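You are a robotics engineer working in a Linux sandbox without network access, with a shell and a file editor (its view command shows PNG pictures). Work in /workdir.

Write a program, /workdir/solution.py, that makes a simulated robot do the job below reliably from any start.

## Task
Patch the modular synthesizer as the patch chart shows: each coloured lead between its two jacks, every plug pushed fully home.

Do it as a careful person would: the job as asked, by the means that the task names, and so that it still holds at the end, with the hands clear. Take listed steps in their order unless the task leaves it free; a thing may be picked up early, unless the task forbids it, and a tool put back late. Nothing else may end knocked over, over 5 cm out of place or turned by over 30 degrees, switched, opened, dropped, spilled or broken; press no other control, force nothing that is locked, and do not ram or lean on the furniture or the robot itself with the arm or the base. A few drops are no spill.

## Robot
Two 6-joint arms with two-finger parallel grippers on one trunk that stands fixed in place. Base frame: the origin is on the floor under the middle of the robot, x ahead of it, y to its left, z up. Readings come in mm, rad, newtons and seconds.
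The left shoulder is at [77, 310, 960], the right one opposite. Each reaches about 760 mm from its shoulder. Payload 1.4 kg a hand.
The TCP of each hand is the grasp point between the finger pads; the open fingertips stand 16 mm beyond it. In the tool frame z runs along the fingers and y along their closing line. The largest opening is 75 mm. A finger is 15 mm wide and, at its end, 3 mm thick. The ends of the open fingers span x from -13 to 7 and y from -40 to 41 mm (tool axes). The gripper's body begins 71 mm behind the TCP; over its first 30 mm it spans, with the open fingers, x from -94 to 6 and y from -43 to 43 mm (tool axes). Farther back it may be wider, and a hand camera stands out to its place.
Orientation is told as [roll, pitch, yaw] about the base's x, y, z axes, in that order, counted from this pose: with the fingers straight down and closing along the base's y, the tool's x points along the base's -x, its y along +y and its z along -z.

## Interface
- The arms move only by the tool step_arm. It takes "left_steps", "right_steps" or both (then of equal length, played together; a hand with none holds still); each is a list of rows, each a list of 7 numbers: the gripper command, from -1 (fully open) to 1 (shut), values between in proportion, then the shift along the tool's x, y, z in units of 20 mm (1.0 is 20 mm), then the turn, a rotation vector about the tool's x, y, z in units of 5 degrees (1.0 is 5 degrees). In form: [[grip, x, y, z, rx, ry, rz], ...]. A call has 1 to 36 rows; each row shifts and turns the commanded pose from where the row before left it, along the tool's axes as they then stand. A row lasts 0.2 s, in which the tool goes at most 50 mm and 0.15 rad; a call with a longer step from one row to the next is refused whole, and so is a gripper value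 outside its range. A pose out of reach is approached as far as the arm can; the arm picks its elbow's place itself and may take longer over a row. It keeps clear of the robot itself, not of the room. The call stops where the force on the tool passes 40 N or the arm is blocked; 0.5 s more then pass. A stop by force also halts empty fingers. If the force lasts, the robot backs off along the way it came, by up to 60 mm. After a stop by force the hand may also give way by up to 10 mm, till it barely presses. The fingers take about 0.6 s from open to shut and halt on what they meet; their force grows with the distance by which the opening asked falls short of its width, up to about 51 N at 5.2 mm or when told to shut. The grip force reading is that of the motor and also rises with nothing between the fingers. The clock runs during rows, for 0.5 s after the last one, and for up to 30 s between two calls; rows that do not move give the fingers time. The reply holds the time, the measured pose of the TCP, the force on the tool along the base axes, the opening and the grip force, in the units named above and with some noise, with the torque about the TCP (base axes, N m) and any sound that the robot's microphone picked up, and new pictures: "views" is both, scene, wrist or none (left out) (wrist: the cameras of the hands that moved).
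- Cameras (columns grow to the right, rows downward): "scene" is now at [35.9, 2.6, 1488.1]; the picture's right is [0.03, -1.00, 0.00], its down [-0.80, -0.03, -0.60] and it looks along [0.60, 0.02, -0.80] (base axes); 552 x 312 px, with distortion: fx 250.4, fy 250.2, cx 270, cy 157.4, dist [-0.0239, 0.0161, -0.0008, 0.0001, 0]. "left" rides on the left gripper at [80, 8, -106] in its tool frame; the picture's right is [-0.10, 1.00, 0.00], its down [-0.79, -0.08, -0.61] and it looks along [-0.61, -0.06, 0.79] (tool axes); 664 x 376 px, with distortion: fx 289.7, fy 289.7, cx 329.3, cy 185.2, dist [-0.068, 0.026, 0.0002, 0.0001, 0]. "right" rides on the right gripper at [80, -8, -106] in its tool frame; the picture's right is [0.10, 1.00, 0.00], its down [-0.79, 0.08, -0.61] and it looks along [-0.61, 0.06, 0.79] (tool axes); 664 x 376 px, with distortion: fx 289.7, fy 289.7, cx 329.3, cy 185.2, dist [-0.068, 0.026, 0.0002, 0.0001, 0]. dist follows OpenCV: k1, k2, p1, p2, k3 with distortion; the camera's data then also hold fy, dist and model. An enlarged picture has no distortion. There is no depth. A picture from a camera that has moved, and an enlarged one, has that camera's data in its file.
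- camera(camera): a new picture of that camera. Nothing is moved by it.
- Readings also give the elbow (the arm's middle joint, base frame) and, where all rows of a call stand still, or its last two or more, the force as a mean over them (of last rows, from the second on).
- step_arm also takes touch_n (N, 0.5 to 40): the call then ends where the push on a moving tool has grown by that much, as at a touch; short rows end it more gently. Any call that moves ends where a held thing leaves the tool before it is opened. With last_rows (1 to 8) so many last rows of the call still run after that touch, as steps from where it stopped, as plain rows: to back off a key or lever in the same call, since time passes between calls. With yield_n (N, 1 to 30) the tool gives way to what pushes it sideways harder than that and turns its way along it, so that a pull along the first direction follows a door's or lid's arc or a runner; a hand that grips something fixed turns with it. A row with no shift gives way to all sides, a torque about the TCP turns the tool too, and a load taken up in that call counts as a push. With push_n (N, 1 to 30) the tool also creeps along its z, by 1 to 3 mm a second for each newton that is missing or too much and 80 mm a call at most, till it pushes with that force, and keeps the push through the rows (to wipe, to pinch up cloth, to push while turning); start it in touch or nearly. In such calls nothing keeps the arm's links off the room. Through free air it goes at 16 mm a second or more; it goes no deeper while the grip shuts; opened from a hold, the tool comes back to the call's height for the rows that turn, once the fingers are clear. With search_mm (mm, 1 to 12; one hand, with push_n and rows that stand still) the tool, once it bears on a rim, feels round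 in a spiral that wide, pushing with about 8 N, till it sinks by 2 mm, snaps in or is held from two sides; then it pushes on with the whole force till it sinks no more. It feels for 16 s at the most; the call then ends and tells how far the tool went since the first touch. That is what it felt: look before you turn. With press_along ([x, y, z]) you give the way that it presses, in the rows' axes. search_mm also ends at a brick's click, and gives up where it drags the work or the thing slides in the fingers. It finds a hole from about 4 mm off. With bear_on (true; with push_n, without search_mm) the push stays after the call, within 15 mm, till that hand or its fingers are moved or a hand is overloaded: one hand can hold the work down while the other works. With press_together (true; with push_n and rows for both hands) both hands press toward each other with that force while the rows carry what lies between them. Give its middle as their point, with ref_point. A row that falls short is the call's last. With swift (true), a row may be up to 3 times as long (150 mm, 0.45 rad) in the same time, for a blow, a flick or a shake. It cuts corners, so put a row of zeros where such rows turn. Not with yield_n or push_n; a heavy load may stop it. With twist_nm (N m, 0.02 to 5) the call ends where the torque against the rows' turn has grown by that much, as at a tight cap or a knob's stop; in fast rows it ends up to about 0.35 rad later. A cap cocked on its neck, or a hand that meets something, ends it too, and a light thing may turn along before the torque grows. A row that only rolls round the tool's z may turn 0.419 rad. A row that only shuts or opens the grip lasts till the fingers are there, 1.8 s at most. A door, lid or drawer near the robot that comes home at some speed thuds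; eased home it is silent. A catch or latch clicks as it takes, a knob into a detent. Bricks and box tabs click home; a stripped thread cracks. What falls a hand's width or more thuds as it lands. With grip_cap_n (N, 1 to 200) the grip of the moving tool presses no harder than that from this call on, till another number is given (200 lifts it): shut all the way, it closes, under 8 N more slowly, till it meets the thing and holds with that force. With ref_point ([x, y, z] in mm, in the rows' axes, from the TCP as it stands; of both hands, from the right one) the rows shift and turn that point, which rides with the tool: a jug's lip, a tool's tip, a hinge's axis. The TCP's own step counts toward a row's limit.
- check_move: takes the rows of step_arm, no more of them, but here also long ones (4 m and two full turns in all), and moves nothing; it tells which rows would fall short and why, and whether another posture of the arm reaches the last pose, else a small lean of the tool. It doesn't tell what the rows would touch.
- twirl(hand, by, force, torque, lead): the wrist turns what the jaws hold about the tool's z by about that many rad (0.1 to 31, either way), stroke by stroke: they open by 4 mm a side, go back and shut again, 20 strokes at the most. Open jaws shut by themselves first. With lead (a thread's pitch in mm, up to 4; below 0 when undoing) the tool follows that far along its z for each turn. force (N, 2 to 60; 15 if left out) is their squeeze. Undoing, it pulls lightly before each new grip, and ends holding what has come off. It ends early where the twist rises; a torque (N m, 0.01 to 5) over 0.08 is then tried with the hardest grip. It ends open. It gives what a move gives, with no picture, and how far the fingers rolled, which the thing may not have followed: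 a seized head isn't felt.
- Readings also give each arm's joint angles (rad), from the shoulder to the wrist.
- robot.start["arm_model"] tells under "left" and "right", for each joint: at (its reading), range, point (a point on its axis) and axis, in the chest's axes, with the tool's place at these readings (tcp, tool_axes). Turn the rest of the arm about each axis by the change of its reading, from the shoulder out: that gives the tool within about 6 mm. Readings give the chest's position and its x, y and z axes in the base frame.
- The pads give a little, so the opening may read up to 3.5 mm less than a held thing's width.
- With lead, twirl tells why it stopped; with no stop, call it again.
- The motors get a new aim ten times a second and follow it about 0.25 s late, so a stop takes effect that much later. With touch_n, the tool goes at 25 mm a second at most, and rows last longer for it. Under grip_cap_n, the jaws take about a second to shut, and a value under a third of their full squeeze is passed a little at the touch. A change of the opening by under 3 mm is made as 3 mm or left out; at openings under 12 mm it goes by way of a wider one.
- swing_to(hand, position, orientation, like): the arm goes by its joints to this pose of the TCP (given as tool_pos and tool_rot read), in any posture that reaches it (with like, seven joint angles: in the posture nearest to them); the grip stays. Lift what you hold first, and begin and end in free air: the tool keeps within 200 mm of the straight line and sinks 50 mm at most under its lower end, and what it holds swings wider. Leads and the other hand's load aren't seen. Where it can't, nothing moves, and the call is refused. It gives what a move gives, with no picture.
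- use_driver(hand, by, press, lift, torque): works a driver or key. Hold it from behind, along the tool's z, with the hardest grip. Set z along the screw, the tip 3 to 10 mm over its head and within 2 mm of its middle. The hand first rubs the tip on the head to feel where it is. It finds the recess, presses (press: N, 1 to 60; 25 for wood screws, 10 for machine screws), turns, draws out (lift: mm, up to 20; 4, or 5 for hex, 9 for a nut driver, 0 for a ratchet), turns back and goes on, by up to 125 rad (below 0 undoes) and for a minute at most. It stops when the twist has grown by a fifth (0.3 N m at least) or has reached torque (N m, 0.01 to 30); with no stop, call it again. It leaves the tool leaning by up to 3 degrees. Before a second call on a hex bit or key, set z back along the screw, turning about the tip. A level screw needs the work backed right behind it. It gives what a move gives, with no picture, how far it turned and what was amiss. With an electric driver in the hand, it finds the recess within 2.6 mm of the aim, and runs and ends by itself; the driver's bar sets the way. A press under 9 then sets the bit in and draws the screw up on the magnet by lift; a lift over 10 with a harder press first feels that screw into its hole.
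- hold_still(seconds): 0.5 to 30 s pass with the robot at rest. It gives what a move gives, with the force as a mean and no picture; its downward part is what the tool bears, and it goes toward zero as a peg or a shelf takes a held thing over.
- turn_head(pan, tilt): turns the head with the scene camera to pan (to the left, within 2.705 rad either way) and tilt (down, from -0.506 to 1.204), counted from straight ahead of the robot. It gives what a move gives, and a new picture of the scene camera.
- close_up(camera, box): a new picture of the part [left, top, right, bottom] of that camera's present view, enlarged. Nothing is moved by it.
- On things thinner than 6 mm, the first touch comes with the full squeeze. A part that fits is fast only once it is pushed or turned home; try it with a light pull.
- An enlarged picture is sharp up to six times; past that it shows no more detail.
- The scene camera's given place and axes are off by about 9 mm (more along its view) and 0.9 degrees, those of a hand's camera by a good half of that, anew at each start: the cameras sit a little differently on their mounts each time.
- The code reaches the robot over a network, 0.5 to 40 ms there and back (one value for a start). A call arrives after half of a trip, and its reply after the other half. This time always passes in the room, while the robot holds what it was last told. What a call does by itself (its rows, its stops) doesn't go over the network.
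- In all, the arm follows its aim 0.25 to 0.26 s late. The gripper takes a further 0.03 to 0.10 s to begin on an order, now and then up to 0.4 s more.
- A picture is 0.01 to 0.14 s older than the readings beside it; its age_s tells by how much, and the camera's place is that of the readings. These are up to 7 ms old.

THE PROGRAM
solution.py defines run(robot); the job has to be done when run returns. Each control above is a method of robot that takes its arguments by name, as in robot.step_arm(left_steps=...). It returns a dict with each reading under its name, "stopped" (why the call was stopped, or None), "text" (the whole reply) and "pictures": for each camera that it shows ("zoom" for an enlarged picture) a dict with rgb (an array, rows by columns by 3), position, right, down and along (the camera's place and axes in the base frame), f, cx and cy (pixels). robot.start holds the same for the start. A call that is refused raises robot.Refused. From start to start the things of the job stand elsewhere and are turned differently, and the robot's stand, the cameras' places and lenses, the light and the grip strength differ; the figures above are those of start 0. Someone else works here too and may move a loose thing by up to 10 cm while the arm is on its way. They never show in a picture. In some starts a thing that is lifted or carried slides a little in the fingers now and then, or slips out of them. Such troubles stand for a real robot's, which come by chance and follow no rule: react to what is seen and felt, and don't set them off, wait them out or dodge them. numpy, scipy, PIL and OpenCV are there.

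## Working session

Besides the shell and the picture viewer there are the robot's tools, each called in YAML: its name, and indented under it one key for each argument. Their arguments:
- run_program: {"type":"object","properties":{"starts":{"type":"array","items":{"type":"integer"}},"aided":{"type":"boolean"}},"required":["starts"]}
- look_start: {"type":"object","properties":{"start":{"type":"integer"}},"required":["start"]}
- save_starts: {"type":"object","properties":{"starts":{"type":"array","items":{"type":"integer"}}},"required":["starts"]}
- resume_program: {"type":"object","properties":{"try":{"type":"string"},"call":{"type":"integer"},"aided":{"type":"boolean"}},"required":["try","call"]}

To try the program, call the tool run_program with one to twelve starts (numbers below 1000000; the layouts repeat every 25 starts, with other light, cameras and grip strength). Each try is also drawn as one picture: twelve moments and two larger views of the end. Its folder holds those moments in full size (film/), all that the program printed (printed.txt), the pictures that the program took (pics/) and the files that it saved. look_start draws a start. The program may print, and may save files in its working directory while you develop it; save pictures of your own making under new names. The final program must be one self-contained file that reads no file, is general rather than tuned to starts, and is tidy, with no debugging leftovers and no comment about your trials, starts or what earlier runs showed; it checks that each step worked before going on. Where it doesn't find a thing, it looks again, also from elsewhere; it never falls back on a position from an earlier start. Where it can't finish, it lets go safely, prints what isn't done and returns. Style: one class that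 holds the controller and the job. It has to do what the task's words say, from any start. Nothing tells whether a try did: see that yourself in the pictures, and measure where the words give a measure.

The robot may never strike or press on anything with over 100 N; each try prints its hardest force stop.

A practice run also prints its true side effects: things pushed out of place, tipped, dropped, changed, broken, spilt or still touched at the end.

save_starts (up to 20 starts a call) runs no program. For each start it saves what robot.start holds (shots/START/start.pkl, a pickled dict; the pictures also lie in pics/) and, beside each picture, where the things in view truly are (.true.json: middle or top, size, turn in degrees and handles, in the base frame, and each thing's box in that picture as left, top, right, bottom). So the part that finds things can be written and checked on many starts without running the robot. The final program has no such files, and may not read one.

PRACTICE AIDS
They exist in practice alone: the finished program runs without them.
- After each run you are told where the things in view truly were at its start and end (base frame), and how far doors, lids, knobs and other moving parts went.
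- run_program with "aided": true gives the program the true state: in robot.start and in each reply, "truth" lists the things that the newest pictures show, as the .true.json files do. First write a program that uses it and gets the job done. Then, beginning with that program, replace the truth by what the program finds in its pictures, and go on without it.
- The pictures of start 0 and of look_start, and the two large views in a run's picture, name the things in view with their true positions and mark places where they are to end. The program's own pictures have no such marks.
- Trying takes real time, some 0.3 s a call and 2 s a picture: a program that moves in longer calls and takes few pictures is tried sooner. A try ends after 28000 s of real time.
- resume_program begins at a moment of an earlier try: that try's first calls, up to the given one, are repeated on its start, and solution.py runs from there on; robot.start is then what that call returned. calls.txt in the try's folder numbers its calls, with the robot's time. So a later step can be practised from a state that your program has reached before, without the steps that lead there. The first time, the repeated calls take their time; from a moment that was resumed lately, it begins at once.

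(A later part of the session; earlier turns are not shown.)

```bash
cd /workdir && cat part1.py
```

```text
import itertools

import cv2
import numpy as np
from scipy.optimize import least_squares
from scipy.spatial.transform import Rotation

SIDE = {'left': 1, 'right': -1}
OTHER = {'left': 'right', 'right': 'left'}
UP = np.array([0.0, 0.0, 1.0])
FINGERS_DOWN = np.diag([-1.0, 1.0, -1.0])
TIP = np.array([1.5, 0.0, 16.0])
HEEL = np.array([7.0, 0.0, 16.0])
MAX_STRETCH = 510.0
JOINT_STIFFNESS = np.array([80.0, 80, 80, 10, 10, 10])

PITCH, JACK_Z, CASE_H, CASE_D = 33.0, 30.0, 68.0, 84.0
LIGHT = np.array([1, 1, 0, 0, 0, 1, 1, 0, 0, 0], bool)
JACK_Y = (4.5 - np.arange(10)) * PITCH
BOARD_Z, TABLE_Z = -4.0, -13.0
HUES = {'red': (355, 17, 0.14), 'yellow': (56, 18, 0.22), 'green': (138, 32, 0.07), 'blue': (222, 20, 0.14)}
PLUG_W, PLUG_L, PIN_L, CONE_L = 12.0, 28.0, 14.0, 9.0


def turn(vector):
    return cv2.Rodrigues(np.array(vector, float))[0]


def turn_of(R):
    return Rotation.from_matrix(R).as_rotvec()


def pose(R=np.eye(3), p=(0, 0, 0)):
    T = np.eye(4)
    T[:3, :3], T[:3, 3] = R, p
    return T


def inv(T):
    return pose(T[:3, :3].T, -T[:3, :3].T @ T[:3, 3])


def apply(T, points):
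    return np.asarray(points, float) @ T[:3, :3].T + T[:3, 3]


def nudge(T, x):
    return T @ pose(turn(x[:3]), x[3:6])


def shifted(T, by):
    return pose(T[:3, :3], T[:3, 3] + by)


def attitude(heading, tilt, roll=0.0):
    """Tool axes: fingers leaning from the vertical toward a heading, then rolled (degrees)."""
    heading, tilt, roll = np.radians([heading, tilt, roll])
    return turn([0, 0, heading]) @ turn([0, -tilt, 0]) @ FINGERS_DOWN @ turn([0, 0, roll])


def heading_of(T):
    return np.degrees(np.arctan2(T[1, 0], T[0, 0]))


def level(T):
    return pose(turn([0, 0, np.arctan2(-T[0, 1], T[1, 1])]), T[:3, 3])


def hand_points(width):
    """Points on the gripper's outside, in its own axes; the first eight are on the fingertips' ends and sides."""
    points = [(x, side * (width / 2 + out), 16 - back)
              for back, front, out in ((0, -4, 0), (0, -4, 3), (20, -18, 10), (30, -25, 13), (45, -37, 18), (70, -72, 26))
              for x in (front, 7) for side in (1, -1)]
    points += itertools.product((-94, -60, -27, 6), (-43, 0, 43), (-62, -90))
    points += [(-44 + 33 * np.cos(a), 33 * np.sin(a), z) for a in np.arange(8) * np.pi / 4 for z in (-120, -200)]
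    points += [(88 + x, y, -117 + z) for x, z in ((19, 0), (-19, 0), (0, 19), (0, -19), (-50, 0)) for y in (-22, 22)]
    return np.array(points, float)


def box_distance(points, low, high):
    beyond = np.maximum(np.subtract(low, points), points - high)
    return np.linalg.norm(np.maximum(beyond, 0), axis=-1) + np.minimum(beyond.max(-1), 0)


def link_frames(q, side):
    steps = [((0, 0, 0), (0, 0, -side), q[0]), ((20, 0, 0), (0, 1, 0), q[1]),
             ((0, 0, 264), (0, 1, 0), q[2] - np.pi / 2), ((245, 0, 60), (0, 1, 0), q[3]),
             ((74, 0, 0), (0, 0, side), q[4] - np.pi / 2), ((0, 0, 0), (-side, 0, 0), q[5])]
    T, frames, axes = np.eye(4), [], []
    for offset, axis, angle in steps:
        T = T @ pose(turn(np.multiply(axis, angle)), offset)
        frames.append(T)
        axes.append(T[:3, :3] @ axis)
    return frames, axes


def forward(q, side):
    return link_frames(q, side)[0][5] @ pose([[0, 0, 1], [0, 1, 0], [-1, 0, 0]], (166.3, 0, -44.4))


def gravity_torques(q, side):
    frames, axes = link_frames(q, side)
    masses = [(1, 1.5, (0, 0, 132)), (2, 1.0, (122, 0, 30)), (3, 0.8, (60, 0, 20)), (5, 0.9, (76, 0, 0))]
    torque = np.zeros(6)
    for link, mass, centre in masses:
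        centre = apply(frames[link], centre)
        for j in range(link + 1):
            arm = centre - frames[j][:3, 3]
            torque[j] += mass * 9.81e-3 * (axes[j][1] * arm[0] - axes[j][0] * arm[1])
    return torque


def inverse(T, side):
    """Joint angles and shoulder-to-wrist distance for one or many tool poses in the arm's frame."""
    R = T[..., :3, :3]
    w = T[..., :3, 3] + R @ np.array([-44.4, 0, -166.3])
    a = np.arctan2(w[..., 1], w[..., 0])
    c, s, z = np.cos(a), np.sin(a), R[..., 2]
    pitch = np.arctan2(-z[..., 2], z[..., 0] * c + z[..., 1] * s)
    r = np.hypot(w[..., 0], w[..., 1]) - 20 - 74 * np.cos(pitch)
    h = w[..., 2] + 74 * np.sin(pitch)
    stretch, upper, fore = np.hypot(r, h), 264, np.hypot(245, 60)
    bend = np.arccos(np.clip((np.minimum(stretch, 514) ** 2 - upper ** 2 - fore ** 2) / (2 * upper * fore), -1, 1))
    q1 = np.arctan2(r, h) - np.arctan2(fore * np.sin(bend), upper + fore * np.cos(bend))
    q2 = bend + np.arctan2(60, 245)
    q4 = np.pi / 2 + side * np.arcsin(np.clip(z[..., 1] * c - z[..., 0] * s, -1, 1))
    x0 = -np.stack([c * np.sin(pitch), s * np.sin(pitch), np.cos(pitch)], -1)
    q5 = -side * np.arctan2((np.cross(x0, R[..., 0]) * z).sum(-1), (x0 * R[..., 0]).sum(-1))
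    return np.stack([-side * a, q1, q2, pitch + np.pi / 2 - q1 - q2, q4, q5], -1), stretch


def camera_pose(picture):
    axes = np.array([picture['right'], picture['down'], picture['along']]).T
    return pose(Rotation.from_matrix(axes).as_matrix(), picture['position'])


def project(picture, P):
    """Pixels of points given in the camera's frame."""
    P = np.asarray(P, float)
    z = np.maximum(P[..., 2], 1e-3)
    x, y = P[..., 0] / z, P[..., 1] / z
    if 'dist' in picture:
        k1, k2, p1, p2, k3 = picture['dist']
        r2 = np.minimum(x * x + y * y, 4.0)
        g = 1 + r2 * (k1 + r2 * (k2 + r2 * k3))
        x, y = x * g + 2 * p1 * x * y + p2 * (r2 + 2 * x * x), y * g + p1 * (r2 + 2 * y * y) + 2 * p2 * x * y
    return np.stack([x * picture['f'] + picture['cx'], y * picture.get('fy', picture['f']) + picture['cy']], -1)


def sample(image, uv, fill=np.nan):
    uv = np.clip(uv, -1e4, 1e4).astype(np.float32)
    out = cv2.remap(image, uv.reshape(-1, uv.shape[-2], 2), None, cv2.INTER_LINEAR,
                    borderMode=cv2.BORDER_CONSTANT, borderValue=(fill,) * 4)
    return out.reshape(uv.shape[:-1] + image.shape[2:])


def brightness(picture):
    if 'grey' not in picture:
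        picture['grey'] = cv2.GaussianBlur(np.log(picture['rgb'].astype(np.float32).mean(2) + 20), (0, 0), 0.8)
    return picture['grey']


def synth_edges():
    """Rows of point, tangent, way to the brighter side, and whether that side is known."""
    rows = []
    for i in np.flatnonzero(LIGHT[:-1] != LIGHT[1:]):
        y, bright = JACK_Y[i] - PITCH / 2, 1 if LIGHT[i] else -1
        rows += [(0, y, z, 0, 0, 1, 0, bright, 0, 1) for z in np.arange(4, 66, 3)]
        rows += [(x, y, CASE_H, 1, 0, 0, 0, bright, 0, 1) for x in np.arange(4, 82, 4)]
    for y, light in zip(JACK_Y, LIGHT):
        for a in np.linspace(0, 2 * np.pi, 8 if light else 16, endpoint=False):
            c, s = np.cos(a), np.sin(a)
            if light:
                rows.append((-0.6, y + 2.2 * c, JACK_Z + 2.2 * s, 0, -s, c, 0, c, s, 1))
            else:
                rows.append((0, y + 7.75 * c, JACK_Z + 7.75 * s, 0, -s, c, 0, -c, -s, 1))
        for d in (-11, 0, 11):
            rows.append((0, y + d, CASE_H, 0, 1, 0, 0, 0, 1, 0))
            if light:
                rows.append((CASE_D, y + d, CASE_H, 0, 1, 0, -1, 0, 0, 0))
    return np.array(rows, float)


SYNTH_EDGES = synth_edges()


def find_edges(picture, image, T, edges, reach, least):
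    """Look across each model edge for the nearest strong step in the image."""
    uv, ahead, aside = (project(picture, apply(T, edges[:, :3] + 0.2 * d)) for d in (0, edges[:, 3:6], edges[:, 6:9]))
    normal = (ahead - uv)[:, ::-1] * [1, -1]
    normal /= np.linalg.norm(normal, axis=1)[:, None] + 1e-9
    normal *= np.where((normal * (aside - uv)).sum(1) < 0, -1, 1)[:, None]
    k = np.arange(-np.ceil(reach) - 1, np.ceil(reach) + 1.1, 0.5)
    line = uv[:, None] + k[:, None] * normal[:, None]
    profile = sum(sample(image, line + d * normal[:, None, ::-1] * [1, -1]) for d in (-1, 0, 1)) / 3
    slope, k = np.nan_to_num(profile[:, 4:] - profile[:, :-4]), k[3:-3]
    slope = np.where(edges[:, 9:] > 0, slope, np.abs(slope))
    before, here, after = slope[:, :-2], slope[:, 1:-1], slope[:, 2:]
    peaks = np.where((here >= before) & (here > after), here, 0)
    best = np.arange(len(edges)), (peaks * np.exp(-0.5 * (k / reach) ** 2)).argmax(1)
    offset = k[best[1]] + 0.25 * (before - after)[best] / np.minimum((before - 2 * here + after)[best], -1e-6)
    return peaks[best] > least, normal, uv + offset[:, None] * normal


def track_synth(picture, T, reaches=(5, 3, 2, 1.2, 1)):
    """Refine the synth's pose in the camera; also gives how many edge points agree, and their share."""
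    start, eye, edges = T, inv(T)[:3, 3], SYNTH_EDGES
    if eye[2] < CASE_H + 12:
        edges = edges[edges[:, 0] < 1]
    if eye[0] > -15:
        edges = edges[edges[:, 2] >= CASE_H]
    uv = project(picture, apply(T, edges[:, :3]))
    edges = edges[((uv > 2) & (uv < np.array(picture['rgb'].shape[1::-1]) - 3)).all(1)]
    if len(edges) < 30:
        return T, 0, 0.0
    scale = picture['f'] / np.median(apply(T, edges[:, :3])[:, 2])
    for reach in reaches:
        seen, normal, found = find_edges(picture, brightness(picture), T, edges, max(reach * scale, 2), 0.05)

        def misfit(x):
            return ((project(picture, apply(nudge(T, x), edges[seen, :3])) - found[seen]) * normal[seen]).sum(1)

        def cost(x):
            D = inv(start) @ nudge(T, x)
            return np.r_[misfit(x) / max(0.3, 0.25 * reach * scale), turn_of(D[:3, :3]) / 0.03, D[:3, 3] / 10]

        x = least_squares(cost, np.zeros(6), loss='cauchy', x_scale=[0.005] * 3 + [1] * 3, ftol=1e-5).x
        agree = int((np.abs(misfit(x)) < max(0.7, 0.3 * scale)).sum())
        T = nudge(T, x)
    return T, agree, agree / len(edges)


def detail(image, size):
    return image - 0.7 * cv2.GaussianBlur(image, (0, 0), size)


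def search_panel(picture, T, span=70):
    """Slide the front panel's pattern over the picture to get the synth's rough pose in the camera."""
    def grid(margin):
        y, z = np.meshgrid(164 + margin - np.arange(0, 330 + 2 * margin, 2),
                           CASE_H - 1 + margin - np.arange(0, CASE_H + 2 * margin, 2))
        return np.stack([0 * y, y, z], -1)

    _, y, z = np.moveaxis(grid(0), -1, 0)
    module = ((165 - y) // PITCH).astype(int)
    radius = np.hypot(y - JACK_Y[module], z - JACK_Z)
    pattern = np.select([radius < 2.4, radius < 7.75, LIGHT[module], z > 43], [0, 1, 0.85, 0.25], 0)
    pattern = detail(cv2.GaussianBlur(pattern.astype(np.float32), (0, 0), 0.75), 6)
    image = cv2.GaussianBlur(brightness(picture), (0, 0), picture['f'] / max(T[2, 3], 100))
    points, best = grid(span), (-1, T)
    for roll in np.linspace(-0.15, 0.15, 7):
        for yaw in (-0.1, 0, 0.1):
            for depth in (-36, -24, -12, 0, 12, 24, 36):
                U = nudge(T, [roll, 0, yaw, depth, 0, 0])
                flat = sample(image, project(picture, apply(U, points)), float(image.mean()))
                _, score, _, (a, b) = cv2.minMaxLoc(cv2.matchTemplate(detail(flat, 6), pattern, cv2.TM_CCOEFF_NORMED))
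                if score > best[0]:
                    best = score, nudge(U, [0, 0, 0, 0, span - 2 * a, span - 2 * b])
    return best[1]


def search_top(picture, camera):
    """Places in the room, best first, where the picture shows the pattern of the synth's top."""
    y, x = np.meshgrid(163.5 - np.arange(0, 330, 3), CASE_D - 1.5 - np.arange(0, CASE_D, 3))
    module = ((165 - y) // PITCH).astype(int)
    knob = np.hypot(y - JACK_Y[module], x - 65) < 8
    pattern = cv2.GaussianBlur(np.where(knob, 1 - LIGHT[module], LIGHT[module]).astype(np.float32), (0, 0), 1)
    y, x = np.meshgrid(598.5 - np.arange(0, 1200, 3), 758.5 - np.arange(0, 510, 3))
    image, found = brightness(picture), []
    for height in (710, 750, 790):
        for yaw in np.radians(np.arange(-30, 31, 3)):
            U = pose(turn([0, 0, yaw]), (0, 0, height))
            points = apply(inv(camera) @ U, np.stack([x, y, 0 * x + CASE_H], -1))
            flat = sample(image, project(picture, points), float(image.mean()))
            _, score, _, (a, b) = cv2.minMaxLoc(cv2.matchTemplate(flat, pattern, cv2.TM_CCOEFF_NORMED))
            found.append((score, U @ pose(p=(760 - 3 * b - CASE_D, 600 - 3 * a - 165, 0))))
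    return [T for _, T in sorted(found, key=lambda item: -item[0])]


def find_fingertip(picture, expected):
    """Pixel of the dark, pointed fingertip near a point given in the camera's frame."""
    image, mm = brightness(picture), picture['f'] / expected[2]
    u, v = project(picture, expected)
    half = int(9 * mm)
    a, b = np.meshgrid(*[np.arange(-half, half + 1) / mm] * 2)
    inside = (b > 0) & (np.abs(a) < 1.2 + 0.15 * b)
    outside = (b < 0) | (np.abs(a) > 2.5 + 0.7 * b)
    near = np.hypot(a, b) < 9
    kernel = (outside & near) / (outside & near).sum() - (inside & near) / (inside & near).sum()
    score = cv2.filter2D(image, -1, kernel.astype(np.float32), borderType=cv2.BORDER_REPLICATE)
    columns, rows = np.meshgrid(np.arange(image.shape[1]), np.arange(image.shape[0]))
    _, contrast, _, (u, v) = cv2.minMaxLoc(np.where(np.hypot(columns - u, rows - v) < 20 * mm, score, 0))
    window = np.hypot(columns - u, rows - v) < 5 * mm
    dark = window & (image < np.mean(np.percentile(image[window], [8, 70])))
    if contrast < 0.15 or not dark.any():
        return None
    top = np.percentile(rows[dark], 1)
    return np.array([columns[dark & (rows < top + 0.8 * mm)].mean(), top])


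def tinted(picture, colour):
    """How surely each pixel has a lead's colour, after balancing on the picture's grey parts."""
    if 'hsv' not in picture:
        rgb = cv2.GaussianBlur(picture['rgb'].astype(np.float32), (0, 0), 0.6)
        lit = rgb[::3, ::3].reshape(-1, 3)
        lit = np.r_[lit[(lit.max(1) > 50) & (lit.max(1) < 240)], np.ones((1, 3), np.float32)]
        tint = lit / lit.mean(1, keepdims=True)
        white = np.median(tint, 0)
        for _ in range(2):
            spread = np.abs(tint - white).max(1)
            white = np.median(tint[spread <= np.median(spread)], 0)
        unclipped = np.clip((255 - rgb.max(2, keepdims=True)) / 25, 0, 1)
        picture['hsv'] = cv2.split(cv2.cvtColor(rgb / (1 + (white - 1) * unclipped), cv2.COLOR_RGB2HSV))
    hue, saturation, value = picture['hsv']
    middle, width, palest = HUES[colour]
    off = np.abs((hue - middle + 180) % 360 - 180)
    return np.clip((saturation * value / (value + 15) - palest) / 0.15, 0, 1) * np.clip((width - off) / 6 + 0.5, 0, 1)


def read_chart(picture):
    """The two jacks of each colour, from the chart's row of dots; None where that row isn't made out."""
    dots = []
    for colour in HUES:
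        depth = cv2.distanceTransform((tinted(picture, colour) > 0.5).astype(np.uint8), cv2.DIST_L2, 5)
        depth = cv2.GaussianBlur(depth, (0, 0), 1.2)
        for _ in range(6):
            _, radius, _, middle = cv2.minMaxLoc(depth)
            if radius > 1.8:
                dots.append((*middle, colour))
                cv2.circle(depth, middle, int(2 * radius) + 2, 0, -1)
    dots.sort()
    uv, grey = np.array([dot[:2] for dot in dots], float), brightness(picture)
    best, chart = 0.8, None
    for first, last in itertools.combinations(range(len(dots)), 2):
        along = uv[last] - uv[first]
        length = np.linalg.norm(along)
        if length < 80:
            continue
        along /= length
        row = [i for i in range(first, last + 1) if abs((uv[i] - uv[first]) @ [-along[1], along[0]]) < length / 70]
        if sorted(dots[i][2] for i in row) != sorted(2 * list(HUES)):
            continue
        gaps = np.diff(uv[row] @ along)
        steps = gaps / np.median(gaps)
        if np.abs(steps - steps.round()).max() > 0.25 or steps.min() < 0.5:
            continue
        slots = np.r_[0, np.cumsum(steps.round())].astype(int)
        for shift in range(len(LIGHT) - slots[-1]):
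            curve = np.polyfit(slots + shift, uv[row], 2)
            beside = np.arange(len(LIGHT))[:, None] + [-0.36, 0.36]
            shade = sample(grey, np.stack([np.polyval(c, beside) for c in curve.T], -1), 0).mean(1)
            match = np.corrcoef(shade, LIGHT)[0, 1]
            if match > best:
                best, chart = match, {c: [int(s + shift) for i, s in zip(row, slots) if dots[i][2] == c] for c in HUES}
    return chart


def plug_surface():
    """Points on a plug's rounded body: the origin is the pin's foot, and x runs along the pin."""
    radius = 1.6
    a, b = np.meshgrid(*[np.linspace(0, np.pi / 2, 4)] * 2)
    corner = radius * np.stack([np.cos(a) * np.cos(b), np.sin(a) * np.cos(b), np.sin(b)], -1).reshape(-1, 3)
    corner += np.array([PLUG_L, PLUG_W, PLUG_W]) / 2 - radius
    return np.concatenate([corner * signs for signs in itertools.product((1, -1), repeat=3)]) - [PLUG_L / 2, 0, 0]


PLUG_SURFACE = plug_surface()
PLUG_TAIL = np.array([(x, r * np.cos(a), r * np.sin(a)) for x, r in ((-PLUG_L, 4.5), (-PLUG_L - CONE_L - 4, 2.0))
                      for a in np.arange(12) * np.pi / 6])


def flatten(picture, image, camera, middle, half):
    """The image as it falls on the level plane through a point, at 1 mm a pixel; rows run along y."""
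    x, y = np.meshgrid(*[np.arange(-size, size + 1.0) for size in half])
    return sample(image, project(picture, apply(inv(camera), np.stack([x, y, 0 * x], -1) + middle)), 0)


def plug_pattern(eye, heading):
    """Weights that add up to one over a plug's outline on the plane of its axis, and to minus one round it."""
    mask = np.zeros((101, 101), np.uint8)
    for part in (PLUG_TAIL, PLUG_SURFACE):
        points = (part + [PLUG_L / 2, 0, 0]) @ turn([0, 0, heading]).T
        points = (eye + (points - eye) * eye[2] / (eye[2] - points[:, 2:]))[:, :2]
        cv2.fillConvexPoly(mask, cv2.convexHull(np.int32((points + 50) * 8)), 1, shift=3)
    x, y = np.meshgrid(*[np.arange(-50, 51)] * 2)
    along, across = x * np.cos(heading) + y * np.sin(heading), y * np.cos(heading) - x * np.sin(heading)
    away = cv2.distanceTransform(1 - mask, cv2.DIST_L2, 3)
    inside = mask > 0
    around = ((away > 0.5) & (away < 4) & (along > -PLUG_L / 2 - CONE_L)) * 1.0
    around += (away > 2) & (away < 10) & (along > 0) & (np.abs(across) < 8)
    return (inside / inside.sum() - around / around.sum()).astype(np.float32)


def find_plugs(picture, image, camera, middle, half, headings=np.radians(np.arange(-180, 180, 6))):
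    """Scores and poses of the plugs that lie with their axis in the level plane through a point, best first."""
    flat = flatten(picture, image, camera, middle, np.add(half, 50))
    thick = cv2.morphologyEx(cv2.morphologyEx(flat, cv2.MORPH_CLOSE, np.ones((3, 3))), cv2.MORPH_OPEN,
                             cv2.getStructuringElement(cv2.MORPH_ELLIPSE, (11, 11)))
    flat = 0.6 * thick + 0.4 * flat
    scores = np.array([cv2.matchTemplate(flat, plug_pattern(camera[:3, 3] - middle, heading), cv2.TM_CCORR)
                       for heading in headings])
    best, found = scores.max(0), []
    while best.max() > 0.3 and len(found) < 3:
        _, score, _, (a, b) = cv2.minMaxLoc(best)
        R = turn([0, 0, headings[scores[:, b, a].argmax()]])
        found.append((score, pose(R, middle + np.array([a - half[0], b - half[1], 0]) + R[:, 0] * PLUG_L / 2)))
        x, y = np.meshgrid(np.arange(best.shape[1]) - a, np.arange(best.shape[0]) - b)
        best[(np.abs(x * R[0, 0] + y * R[1, 0] + 8) < 36) & (np.abs(x * R[0, 1] + y * R[1, 1]) < 11)] = 0
    return found


def trace_cable(picture, image, camera, plug, height):
    """Points, 5 mm apart, along the cable that leaves a plug, as far as it shows on the plane at that height."""
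    eye, point = camera[:3, 3], apply(plug, [-PLUG_L - CONE_L, 0, 0])
    point = eye + (point - eye) * (eye[2] - height) / (eye[2] - point[2])
    heading, path, doubt = np.arctan2(-plug[1, 0], -plug[0, 0]), [], 0
    bends = np.radians(np.arange(-36, 37, 4))
    while len(path) < 52 and doubt < 3:
        ways = np.stack([np.cos(heading + bends), np.sin(heading + bends), 0 * bends], -1)[:, None]
        ahead, aside = point + ways * np.arange(3, 13)[:, None], ways[..., [1, 0, 2]] * [-1, 1, 0]
        shade = {d: sample(image, project(picture, apply(inv(camera), ahead + d * aside)), 0).mean(1)
                 for d in (-4, -1, 0, 1, 4)}
        line = (shade[-1] + shade[0] + shade[1]) / 3
        i = (line - 0.25 * (shade[-4] + shade[4]) - 0.25 * bends ** 2).argmax()
        doubt = doubt + 1 if line[i] < 0.25 else 0
        heading, point = heading + bends[i], point + 5 * ways[i, 0]
        path.append(point)
    return np.array(path[:len(path) - doubt]).reshape(-1, 3)


def with_glare(picture, image, size):
    """Count white glare as colour where colour borders on it from two sides."""
    glare = np.clip((picture['rgb'].min(2).astype(np.float32) - 190) / 25, 0, 1)
    return np.maximum(image, glare * cv2.morphologyEx(np.clip(2 * image, 0, 1), cv2.MORPH_CLOSE, np.ones((size, size))))


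def fit_plug(picture, colour, start, spread, reaches=(3, 2, 1, 0.6, 0.6)):
    """Fit a plug's outline near a pose in the camera; gives its pose and the share of the outline that agrees."""
    T, scale = start, picture['f'] / start[2, 3]
    image = with_glare(picture, tinted(picture, colour), int(16 * scale))
    rgb = cv2.GaussianBlur(picture['rgb'].astype(np.float32), (0, 0), 0.7)
    for reach in reaches:
        corners = project(picture, apply(T, PLUG_SURFACE))
        hull = cv2.convexHull(corners.astype(np.float32), returnPoints=False).ravel()
        hull = np.r_[hull, hull[0]]
        way = np.r_[0, np.cumsum(np.linalg.norm(np.diff(corners[hull], axis=0), axis=1))]
        points = np.stack([np.interp(np.linspace(0, way[-1], 90), way, c) for c in PLUG_SURFACE[hull].T], -1)
        uv = project(picture, apply(T, points))
        normal = np.gradient(uv, axis=0)[:, ::-1] * [1, -1]
        normal *= np.sign((normal * (uv - uv.mean(0))).sum()) / np.linalg.norm(normal, axis=1)[:, None]
        span = max(reach * scale, 2.5)
        k = np.arange(-np.ceil(span) - 4, np.ceil(span) + 4.1, 0.5)
        line = uv[:, None] + k[:, None] * normal[:, None]
        shade, share = sample(rgb, line, 0), sample(image, line, 0)
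        step = np.linalg.norm(shade[:, 8:-4] - shade[:, 4:-8], axis=2)
        leaves = np.clip(share[:, :-12] - share[:, 12:], 0, 1)
        before, here, after, k = step[:, :-2], step[:, 1:-1], step[:, 2:], k[7:-7]
        peaks = np.where((here >= before) & (here > after), np.sqrt(here) * leaves[:, 1:-1], 0)
        best = np.arange(len(uv)), (peaks * np.exp(-0.5 * (k / span) ** 2)).argmax(1)
        offset = k[best[1]] + 0.25 * (before - after)[best] / np.minimum((before - 2 * here + after)[best], -1e-6)
        seen, found = peaks[best] > 1.5, uv + offset[:, None] * normal

        def misfit(x):
            return ((project(picture, apply(nudge(T, x), points[seen])) - found[seen]) * normal[seen]).sum(1) / scale

        def cost(x):
            D = pose(p=(PLUG_L / 2, 0, 0)) @ inv(start) @ nudge(T, x) @ pose(p=(-PLUG_L / 2, 0, 0))
            bounded = 2 * np.arcsinh(misfit(x) / (0.25 * reach)) / (1 + np.abs(misfit(x)) / reach) ** 0.5
            return np.r_[bounded / 4, np.r_[turn_of(D[:3, :3]), D[:3, 3]] / spread]

        x = least_squares(cost, np.zeros(6), x_scale=[0.03] * 3 + [1] * 3, ftol=1e-5).x
        agree = (np.abs(misfit(x)) < max(0.3, 0.7 / scale)).sum() / len(uv)
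        T = nudge(T, x)
    return T, agree
```

```bash
cd /workdir && sed -n 1,420p part2.py
```

```text
class Patcher:
    ERROR_SIZES = np.r_[[0.03] * 3, [0.05] * 3, [0.002] * 3, [0.008] * 3, [12.0] * 3, [0.007] * 3, [1.0] * 3]
    HOLD = inv(pose(attitude(0, 30), (-17, 0, -2)) @ pose(p=-TIP))
    AIM_OFFSETS = [(0, 0), (0, 1.7), (0, -1.7), (1.6, 0.5), (-1.6, 0.5), (0, 3.3), (0, -3.3)]

    def __init__(self, robot):
        self.robot = robot
        self.state = robot.start
        chest = pose(np.array(self.state['chest axes']).T, self.state['chest position'])
        self.base, self.limits, self.mount, self.views = {}, {}, {}, dict(self.state['pictures'])
        for hand in SIDE:
            model = self.state['arm_model'][hand]
            self.base[hand] = chest @ pose(p=(*model['point'][0][:2], model['point'][1][2]))
            self.limits[hand] = np.delete(model['range'], 2, 0).T + [[0.04], [-0.04]]
            self.mount[hand] = inv(self.reading(hand)) @ camera_pose(self.views[hand])
        self.command = {hand: self.reading(hand) for hand in SIDE}
        self.grip = {hand: -1.0 for hand in SIDE}
        self.errors = {hand: np.zeros(len(self.ERROR_SIZES)) for hand in SIDE}
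        self.sightings = {hand: [] for hand in SIDE}
        self.synth = self.board = self.head = self.chart = None
        self.loose, self.gaps, self.snapped = {}, {}, set()
        self.seating_force = 20.0
        self.tries = dict.fromkeys(HUES, 0)

    # ---- arm model

    def reading(self, hand):
        R = Rotation.from_euler('xyz', self.state[hand + '_tool_rot']).as_matrix()
        return pose(R @ FINGERS_DOWN, self.state[hand + '_tool_pos'])

    def joints(self, hand, T=None):
        return inverse(inv(self.base[hand]) @ (self.reading(hand) if T is None else T), SIDE[hand])[0]

    def modelled_tool(self, hand, q, torque, errors):
        return shifted(self.base[hand] @ forward(q + errors[:6] + errors[6:12] * torque, SIDE[hand]), errors[12:15])

    def true_pose(self, hand, T=None):
        q = self.joints(hand, T)
        return self.modelled_tool(hand, q, gravity_torques(q, SIDE[hand]), self.errors[hand])

    def camera_in_tool(self, hand, errors=None):
        return nudge(self.mount[hand], (self.errors[hand] if errors is None else errors)[15:])

    def camera(self, hand):
        return self.true_pose(hand) @ self.camera_in_tool(hand)

    def calibrate(self, hand, camera):
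        """Fit the arm's joint offsets and sag to all camera poses that were measured against the synth."""
        q = self.joints(hand)
        self.sightings[hand].append((q, gravity_torques(q, SIDE[hand]), camera))

        def cost(u):
            errors, terms = u * self.ERROR_SIZES, [u]
            mount = inv(self.camera_in_tool(hand, errors))
            for q, torque, seen in self.sightings[hand]:
                D = inv(self.modelled_tool(hand, q, torque, errors)) @ seen @ mount
                terms += [D[:3, 3] / 0.8, cv2.Rodrigues(D[:3, :3])[0].ravel() / 0.005]
            return np.concatenate(terms)

        fit = least_squares(cost, self.errors[hand] / self.ERROR_SIZES, max_nfev=4)
        self.errors[hand] = fit.x * self.ERROR_SIZES

    def solve(self, hand, T):
        """Joint readings that put the tool truly at the poses T, and the room left to the arm's limits."""
        errors = self.errors[hand]
        q, stretch = inverse(inv(shifted(self.base[hand], errors[12:15])) @ T, SIDE[hand])
        q = q - errors[:6]
        if q.ndim == 1:
            q = q - errors[6:12] * gravity_torques(q, SIDE[hand])
        low, high = self.limits[hand]
        return q, np.minimum((MAX_STRETCH - stretch) / 100, np.minimum(q - low, high - q).min(-1))

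    def reaches(self, hand, T):
        return self.solve(hand, T)[1] > 0

    def command_for(self, hand, T):
        q = np.clip(self.solve(hand, T)[0], *self.limits[hand])
        q[2] = max(q[2], 0.36)
        return self.base[hand] @ forward(q, SIDE[hand])

    def aim(self, hand):
        return self.true_pose(hand, self.command[hand])

    # ---- motion

    def call(self, name, **arguments):
        reply = getattr(self.robot, name)(**arguments)
        if 'left_tool_pos' in reply:
            self.state = reply
        return reply

    def play(self, commands, rest=0, **options):
        """Send each hand through its commanded poses, one a row; tells whether all rows ran."""
        rows = {hand: [] for hand in commands}
        for hand, poses in commands.items():
            for A, B in zip([self.command[hand]] + poses, poses):
                swing, shift = turn_of(A[:3, :3].T @ B[:3, :3]), B[:3, 3] - A[:3, 3]
                count = 1 + int(max(np.linalg.norm(shift) / 49, np.linalg.norm(swing) / 0.148))
                rows[hand] += [np.r_[self.grip[hand], (A[:3, :3] @ turn(swing * i / count)).T @ shift / count / 20,
                                     swing / count / np.radians(5)].tolist() for i in range(count)]
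        length = max(map(len, rows.values())) + rest
        for hand in rows:
            rows[hand] += [[self.grip[hand]] + [0.0] * 6] * (length - len(rows[hand]))
        for first in range(0, length, 36):
            reply = self.call('step_arm', **{hand + '_steps': rows[hand][first:first + 36] for hand in rows}, **options)
            if reply['stopped'] or 'out of reach' in reply['text']:
                self.command = {hand: self.reading(hand) for hand in SIDE}
                return False
        self.command.update({hand: poses[-1] for hand, poses in commands.items()})
        return True

    def line(self, hand, targets, step):
        """Commanded poses along straight lines through true poses."""
        here, commands = self.aim(hand), []
        for target in targets:
            swing, shift = turn_of(here[:3, :3].T @ target[:3, :3]), target[:3, 3] - here[:3, 3]
            count = 1 + int(max(np.linalg.norm(shift) / step, np.linalg.norm(swing) / 0.135))
            commands += [self.command_for(hand, shifted(nudge(here, np.r_[swing * part, 0, 0, 0]), shift * part))
                         for part in np.arange(1, count + 1) / count]
            here = target
        return commands

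    def move(self, paths, step=40.0, rest=0):
        return self.play({hand: self.line(hand, targets, step) for hand, targets in paths.items()}, rest)

    def miss(self, hand, T):
        return T[:3, 3] - self.true_pose(hand)[:3, 3]

    def ease(self, targets, gain=1.0):
        """A short, slow move that makes up for how far each soft arm now trails its command."""
        return self.move({hand: [shifted(T, gain * self.miss(hand, self.aim(hand)))] for hand, T in targets.items()}, 14)

    def loaded(self, hand, force):
        """The command under which the soft arm, held where it is, presses with a force at its fingertips."""
        q = self.joints(hand)
        frames, axes = link_frames(q, SIDE[hand])
        tip, force = apply(forward(q, SIDE[hand]), TIP), self.base[hand][:3, :3].T @ force
        torque = [axis @ np.cross(tip - frame[:3, 3], force) / 1000 for frame, axis in zip(frames, axes)]
        q = np.clip(self.joints(hand, self.command[hand]) + torque / JOINT_STIFFNESS, *self.limits[hand])
        q[2] = max(q[2], 0.36)
        return self.base[hand] @ forward(q, SIDE[hand])

    def set_jaws(self, hand, width):
        self.grip[hand] = float(np.clip(1 - width / 37.5, -1, 1))

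    def jaws(self, hand, width, **options):
        self.set_jaws(hand, width)
        self.play({hand: [self.command[hand]]}, **options)
        return self.width(hand)

    def width(self, hand):
        return self.state[hand + '_gripper_width']

    def park(self):
        """Lift the hands straight up, then take them out of the head camera's view."""
        for _ in range(3):
            paths = {}
            for hand, side in SIDE.items():
                here, parked = self.aim(hand), pose(attitude(0, 10), (280, 430 * side, 960))
                if np.linalg.norm(here[:3, 3] - parked[:3, 3]) > 20:
                    rise = 0 if self.synth is None else max(0, 130 - apply(inv(self.synth) @ here, TIP)[2])
                    paths[hand] = [shifted(here, rise * UP), parked]
            if not paths or self.move(paths):
                break
        for hand in SIDE:
            if np.linalg.norm(self.miss(hand, self.aim(hand))) > 25:
                self.command[hand] = self.reading(hand)

    # ---- the bench

    def at(self, heading, tilt, point, synth=None):
        """The tool pose with the fingertips at a point of the synth's frame."""
        return (self.synth if synth is None else synth) @ pose(attitude(heading, tilt), point) @ pose(p=-TIP)

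    def on_ground(self, points, height=0.0):
        """Points seen by the head, slid along their sight lines to a height over the board or the table."""
        eye, points = self.head[:3, 3], np.asarray(points)

        def slid(z):
            return eye + (points - eye) * ((eye[2] - z - height) / (eye[2] - points[..., 2]))[..., None]

        return slid(self.ground(slid(self.board[2, 3] + BOARD_Z)))

    def ground(self, points):
        x, y, _ = np.moveaxis(apply(inv(self.board), points), -1, 0)
        return self.board[2, 3] + np.where((np.abs(y) < 210) & (x > -135) & (x < 305), BOARD_Z, TABLE_Z)

    def clearance(self, poses, width, plugs):
        """The gripper's least distance from the synth and the ground, and that of its fingers from plugs."""
        points = np.einsum('nij,mj->nmi', poses[:, :3, :3], hand_points(width)) + poses[:, None, :3, 3]
        local = apply(inv(self.synth), points)
        body = [box_distance(local, (-2, -177, -50), (CASE_D + 2, 177, CASE_H + 2)),
                box_distance(local, (48, -160, 0), (70, 160, 84)), (points[..., 2] - self.ground(points))[:, 24:]]
        fingers = [box_distance(local[:, :20], (-45, JACK_Y[jack] - 7, 22), (0, JACK_Y[jack] + 7, 38))
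                   for jack in self.gaps]
        fingers += [box_distance(apply(inv(plug), points[:, :12]), (-PLUG_L - 6, -6, -30), (PIN_L, 6, 6))
                    for plug in plugs]
        return np.hstack(body).min(1), np.hstack(fingers + [np.full((len(poses), 1), 99)]).min(1)

    # ---- seeing

    def zoom(self, camera, points, margin=0):
        """An enlarged picture of points given in the camera's frame."""
        view = self.views[camera]
        size = np.array(view['rgb'].shape[1::-1], float)
        uv = np.clip(project(view, points), 0, size)
        half = np.maximum((np.ptp(uv, axis=0) / 2 + margin) / size, 1 / 12).max().clip(0, 0.5) * size
        middle = np.clip((uv.min(0) + uv.max(0)) / 2, half, size - half)
        box = [float(value) for value in (*(middle - half), *(middle + half))]
        return self.call('close_up', camera=camera, box=box)['pictures']['zoom']

    def look_at(self, frame, *ranges):
        return self.zoom('scene', apply(inv(self.head) @ frame, list(itertools.product(*ranges))))

    def find_synth(self):
        corners = list(itertools.product((0, CASE_D), (-200, 200), (0, CASE_H)))
        for pan, tilt in ((0, 0.92), (0.3, 0.95), (-0.3, 0.95), (0, 0.75)):
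            view = self.call('turn_head', pan=pan, tilt=tilt)['pictures']['scene']
            camera = camera_pose(view)
            for guess in search_top(view, camera)[:6:2]:
                picture = self.zoom('scene', apply(inv(camera) @ guess, corners))
                T, count, _ = track_synth(picture, search_panel(picture, inv(camera) @ guess, 40))
                if count > 170:
                    self.synth = self.board = level(camera @ T)
                    self.head = self.synth @ inv(T)
                    return True
        return False

    def follow_synth(self):
        """Bring the synth's place up to date; gives the head's picture of it, or None."""
        for attempt in range(3):
            if attempt:
                view = self.call('camera', camera='scene')['pictures']['scene']
                guess = search_top(view, self.head)[2 * attempt - 2]
                lift = (self.head[2, 3] - self.synth[2, 3] - CASE_H) / (self.head[2, 3] - guess[2, 3] - CASE_H)
                self.synth = shifted(guess, (guess[:3, 3] + CASE_H * UP - self.head[:3, 3]) * (lift - 1))
            picture = self.look_at(self.synth, (-50, CASE_D), (-185, 185), (0, CASE_H))
            guess = inv(self.head) @ self.synth
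            T, count, _ = track_synth(picture, search_panel(picture, guess, 40) if attempt else guess)
            if count > 170:
                self.synth = level(self.head @ T)
                self.synth[2, 3] = self.board[2, 3]
                return picture, T
        return None

    def find_chart(self):
        for left, right in ((240, -240), (420, -60), (60, -420), (450, -450)):
            self.chart = read_chart(self.look_at(self.synth, (330, 450), (left, right), (0, 330)))
            if self.chart:
                return True
        return False

    def find_fingertips(self, hand):
        """Correct the hand camera's place on the hand by where it sees the open fingertips."""
        half = self.width(hand) / 2 + 1.2
        tips = apply(inv(self.mount[hand]), [(7, -half, 16), (7, half, 16)])
        picture = self.zoom(hand, tips, 40)
        found = [find_fingertip(picture, tip) for tip in tips]
        if any(pixel is None for pixel in found):
            return False
        fit = least_squares(lambda x: (project(picture, tips - x) - found).ravel(), np.zeros(3))
        if np.abs(fit.fun).max() > 6 or np.linalg.norm(fit.x) > 25:
            return False
        self.mount[hand] = self.mount[hand] @ pose(p=fit.x)
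        return True

    def sight_synth(self, hand, guess=None):
        """The synth's pose as a hand's camera has it, or None."""
        picture = self.call('camera', camera=hand)['pictures'][hand]
        start = inv(self.camera(hand)) @ (self.synth if guess is None else guess)
        for search in (False, True):
            T, count, share = track_synth(picture, search_panel(picture, start) if search else start)
            if count >= 80 and share >= 0.5:
                return self.camera(hand) @ T
        return None

    def sight_plug(self, hand, colour, guess):
        """The pose of a lying plug as a hand's camera has it, or None if none lies near the guess."""
        camera, middle = self.camera(hand), apply(guess, [-PLUG_L / 2, 0, 0])
        picture = self.zoom(hand, apply(inv(camera), middle + list(itertools.product((-36, 36), (-36, 36), (0,)))))
        image = with_glare(picture, tinted(picture, colour), int(16 * picture['f'] / apply(inv(camera), middle)[2]))
        headings = np.radians(heading_of(guess) + np.arange(-24, 25, 6))
        found = [plug for score, plug in find_plugs(picture, image, camera, middle, (22, 22), headings) if score > 0.45]
        if not found:
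            return None
        plug = min(found, key=lambda plug: np.linalg.norm(plug[:3, 3] - guess[:3, 3]))
        T, agree = fit_plug(picture, colour, inv(camera) @ plug, (0.15, 0.08, 0.1, 5, 4, 5))
        return camera @ T if agree > 0.35 else None

    def sight_held(self, hand, colour, held):
        """The pose in the tool of the plug between the fingers, or None."""
        mount = self.camera_in_tool(hand)
        picture = self.zoom(hand, apply(inv(mount) @ held, PLUG_SURFACE), 18)
        fits = []
        for slide in ((0, 0, 0), (0, 0, -4), (0, 0, 4), (0, 0, -8)):
            T, agree = fit_plug(picture, colour, inv(mount) @ held @ pose(p=slide), (0.03, 0.08, 0.02, 4, 1, 2))
            fits.append((agree, mount @ T))
            if agree > 0.5:
                break
        agree, held = max(fits, key=lambda fit: fit[0])
        return held if agree > 0.3 else None

    def survey(self):
        """See from the head which jacks hold their plugs, how deep, and where the other plugs lie."""
        self.park()
        seen = self.follow_synth()
        if seen is None:
            return False
        picture, T = seen
        self.gaps = {}
        for colour, jacks in self.chart.items():
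            image = tinted(picture, colour)
            for jack in jacks:
                middle = np.array([-PLUG_L / 2 - 5, JACK_Y[jack], JACK_Z])
                for score, plug in find_plugs(picture, image, inv(T), middle, (9, 3), [0.0])[:1]:
                    plug[1, 3] = JACK_Y[jack]
                    if score > 0.45:
                        fitted = fit_plug(picture, colour, T @ plug, (0.5, 0.02, 0.02, 3, 0.5, 0.1), (2, 1))[0]
                        self.gaps[jack] = -(inv(T) @ fitted)[0, 3]
        self.overview = self.look_at(self.board, (-170, 330), (-400, 400), (0,))
        self.loose = {colour: self.find_loose(colour) for colour in self.chart}
        return True

    def find_loose(self, colour):
        missing, image = len(self.open_jacks(colour)), tinted(self.overview, colour)
        middle, half = apply(self.board, [80, 0, 0]), np.array([280, 430])
        rows, columns = np.nonzero(flatten(self.overview, image, self.head, middle, half) > 0.7)
        if not missing or len(rows) < 60:
            return []
        low, high = np.array([columns.min(), rows.min()]), np.array([columns.max(), rows.max()])
        plugs = []
        for score, plug in find_plugs(self.overview, image, self.head, middle + [*((low + high) // 2 - half), 0],
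                                      (high - low) // 2 + 3):
            centre = self.on_ground(apply(plug, [-PLUG_L / 2, 0, 0]), PLUG_W / 2)
            plug = pose(plug[:3, :3], centre + plug[:3, 0] * PLUG_L / 2)
            in_synth = box_distance(apply(inv(self.synth) @ plug, [0, 0, 0]), (-7, -172, -50), (20, 172, 50)) < 0
            if score > 0.45 and not in_synth:
                plugs.append(plug)
        return plugs[:missing]

    def clutter(self, colour, poses, width):
        """How much of other leads lies where the fingers would close."""
        image = np.max([tinted(self.overview, other) for other in HUES if other != colour], 0)
        line = [(HEEL[0], y, HEEL[2]) for y in np.linspace(-width / 2 - 4, width / 2 + 4, 15)]
        points = np.einsum('nij,mj->nmi', poses[:, :3, :3], line) + poses[:, None, :3, 3]
        return sample(image, project(self.overview, apply(inv(self.head), points)), 0).max(1)

    # ---- planning

    def open_jacks(self, colour):
        return [jack for jack in self.chart[colour] if jack not in self.gaps]

    def is_home(self, jack):
        return jack in self.gaps and self.gaps[jack] < (2.0 if jack in self.snapped else -9)

    def plugs_besides(self, plug):
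        return [other for plugs in self.loose.values() for other in plugs if other is not plug]

    def plan_grasps(self, colour):
        """Ways to take a lying plug and put it straight into a jack: cost, hand, plug, jack."""
        plans = []
        for plug, hand in itertools.product(self.loose[colour], SIDE):
            x, y, _ = apply(inv(self.synth), plug[:3, 3])
            jack = min(self.open_jacks(colour), key=lambda jack: abs(JACK_Y[jack] - y))
            grasp = plug @ inv(self.HOLD)
            slack = min(self.solve(hand, T)[1] for T in (grasp, shifted(grasp, 50 * UP),
                                                         self.at(0, 30, (-20, JACK_Y[jack], JACK_Z))))
            body, fingers = self.clearance(grasp[None], 24, self.plugs_besides(plug))
            if slack > 0.02 and body[0] > 6 and fingers[0] > 0 and (x < 0 or abs(y) > 177):
                cost = 0.1 / slack + 4 / (fingers[0] + 2) + self.clutter(colour, grasp[None], 24)[0]
                plans.append((cost + abs(JACK_Y[jack] - y) / 200, hand, plug, jack))
        return plans

    def plan_pinches(self, colour):
        """Ways to pinch a lead's cable so as to lay it elsewhere: cost, hand, tool pose, opening, plug, turned."""
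        ends = [(plug, range(3, 24, 2)) for plug in self.loose[colour]]
        if not ends:
            ends = [(self.synth @ pose(p=(-self.gaps[jack], JACK_Y[jack], JACK_Z)), range(18, 44, 2))
                    for jack in self.chart[colour] if jack in self.gaps]
        headings, tilts = (grid.ravel() for grid in np.meshgrid(np.arange(-114, 115, 6), np.arange(15, 49, 3)))
        attitudes = np.array([attitude(*pair) for pair in zip(headings, tilts)])
        plans = []
        for plug, places in ends:
            lying = any(plug is other for other in self.loose[colour])
            cable = trace_cable(self.overview, tinted(self.overview, colour), self.head, plug, self.board[2, 3])
            for i, hand in itertools.product([i for i in places if i + 2 < len(cable)], SIDE):
                point, way = self.on_ground(cable[i], 3) - 3 * UP, (cable[i - 2] - cable[i + 2]) * (1 if lying else -1)
                x, y, _ = apply(inv(self.synth), point)
                turned = (np.degrees(np.arctan2(way[1], way[0])) - headings + 180) % 360 - 180
                skew = np.minimum(np.abs(turned), 180 - np.abs(turned))
                poses = np.tile(np.eye(4), (len(headings), 1, 1))
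                poses[:, :3, :3], poses[:, :3, 3] = attitudes, point - attitudes @ (HEEL - [2, 0, 0])
                slack = self.solve(hand, poses)[1]
                for width, least, most in ((32, 0, 30), (42, 30, 45), (54, 45, 58)):
                    able = np.flatnonzero((slack > 0) & (skew >= least) & (skew < most))
                    if not len(able) or apply(inv(self.board), point)[0] < -128:
                        continue
                    body, fingers = self.clearance(poses[able], width, self.plugs_besides(None))
                    cost = (abs(i - 5) / 8 + skew[able] / 30 + np.abs(tilts[able] - 25) / 15 + 0.1 / (slack[able] + 0.03)
                            + np.maximum(25 - body, 0) / 6 + 4 * (np.abs(turned[able]) > 90)
                            + 5 * self.clutter(colour, poses[able], width) + 99 * ((body < 8) | (fingers < 3)))
                    cost += 2 * (np.mean(JACK_Y[self.chart[colour]]) * SIDE[hand] < 0)
                    cost += 6 * any((other[1, 3] - point[1]) * SIDE[hand] > 0 and other[0, 3] > self.synth[0, 3] + CASE_D
                                    for name in HUES if name != colour for other in self.loose[name])
                    best = able[cost.argmin()]
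                    if cost.min() < 99:
                        plans.append((cost.min(), hand, poses[best], width, plug if lying else None, abs(turned[best]) > 90))
        return plans

    def plan_seating(self, jack, gap, synth=None):
        """For each hand that can push a plug home while the other holds the synth down: both tool poses."""
        plans = {}
        for hand, side in SIDE.items():
            y = np.clip(JACK_Y[jack] - 60 * side, -165, 165)
            push = self.at(0, 55, (-gap - 13, JACK_Y[jack], JACK_Z - 1), synth)
            hold = self.at(85 * side, 38, (24, y, CASE_H + 2), synth)
            if abs(y - JACK_Y[jack]) > 45 and self.reaches(hand, push) and self.reaches(OTHER[hand], hold):
                plans[hand] = push, hold
```

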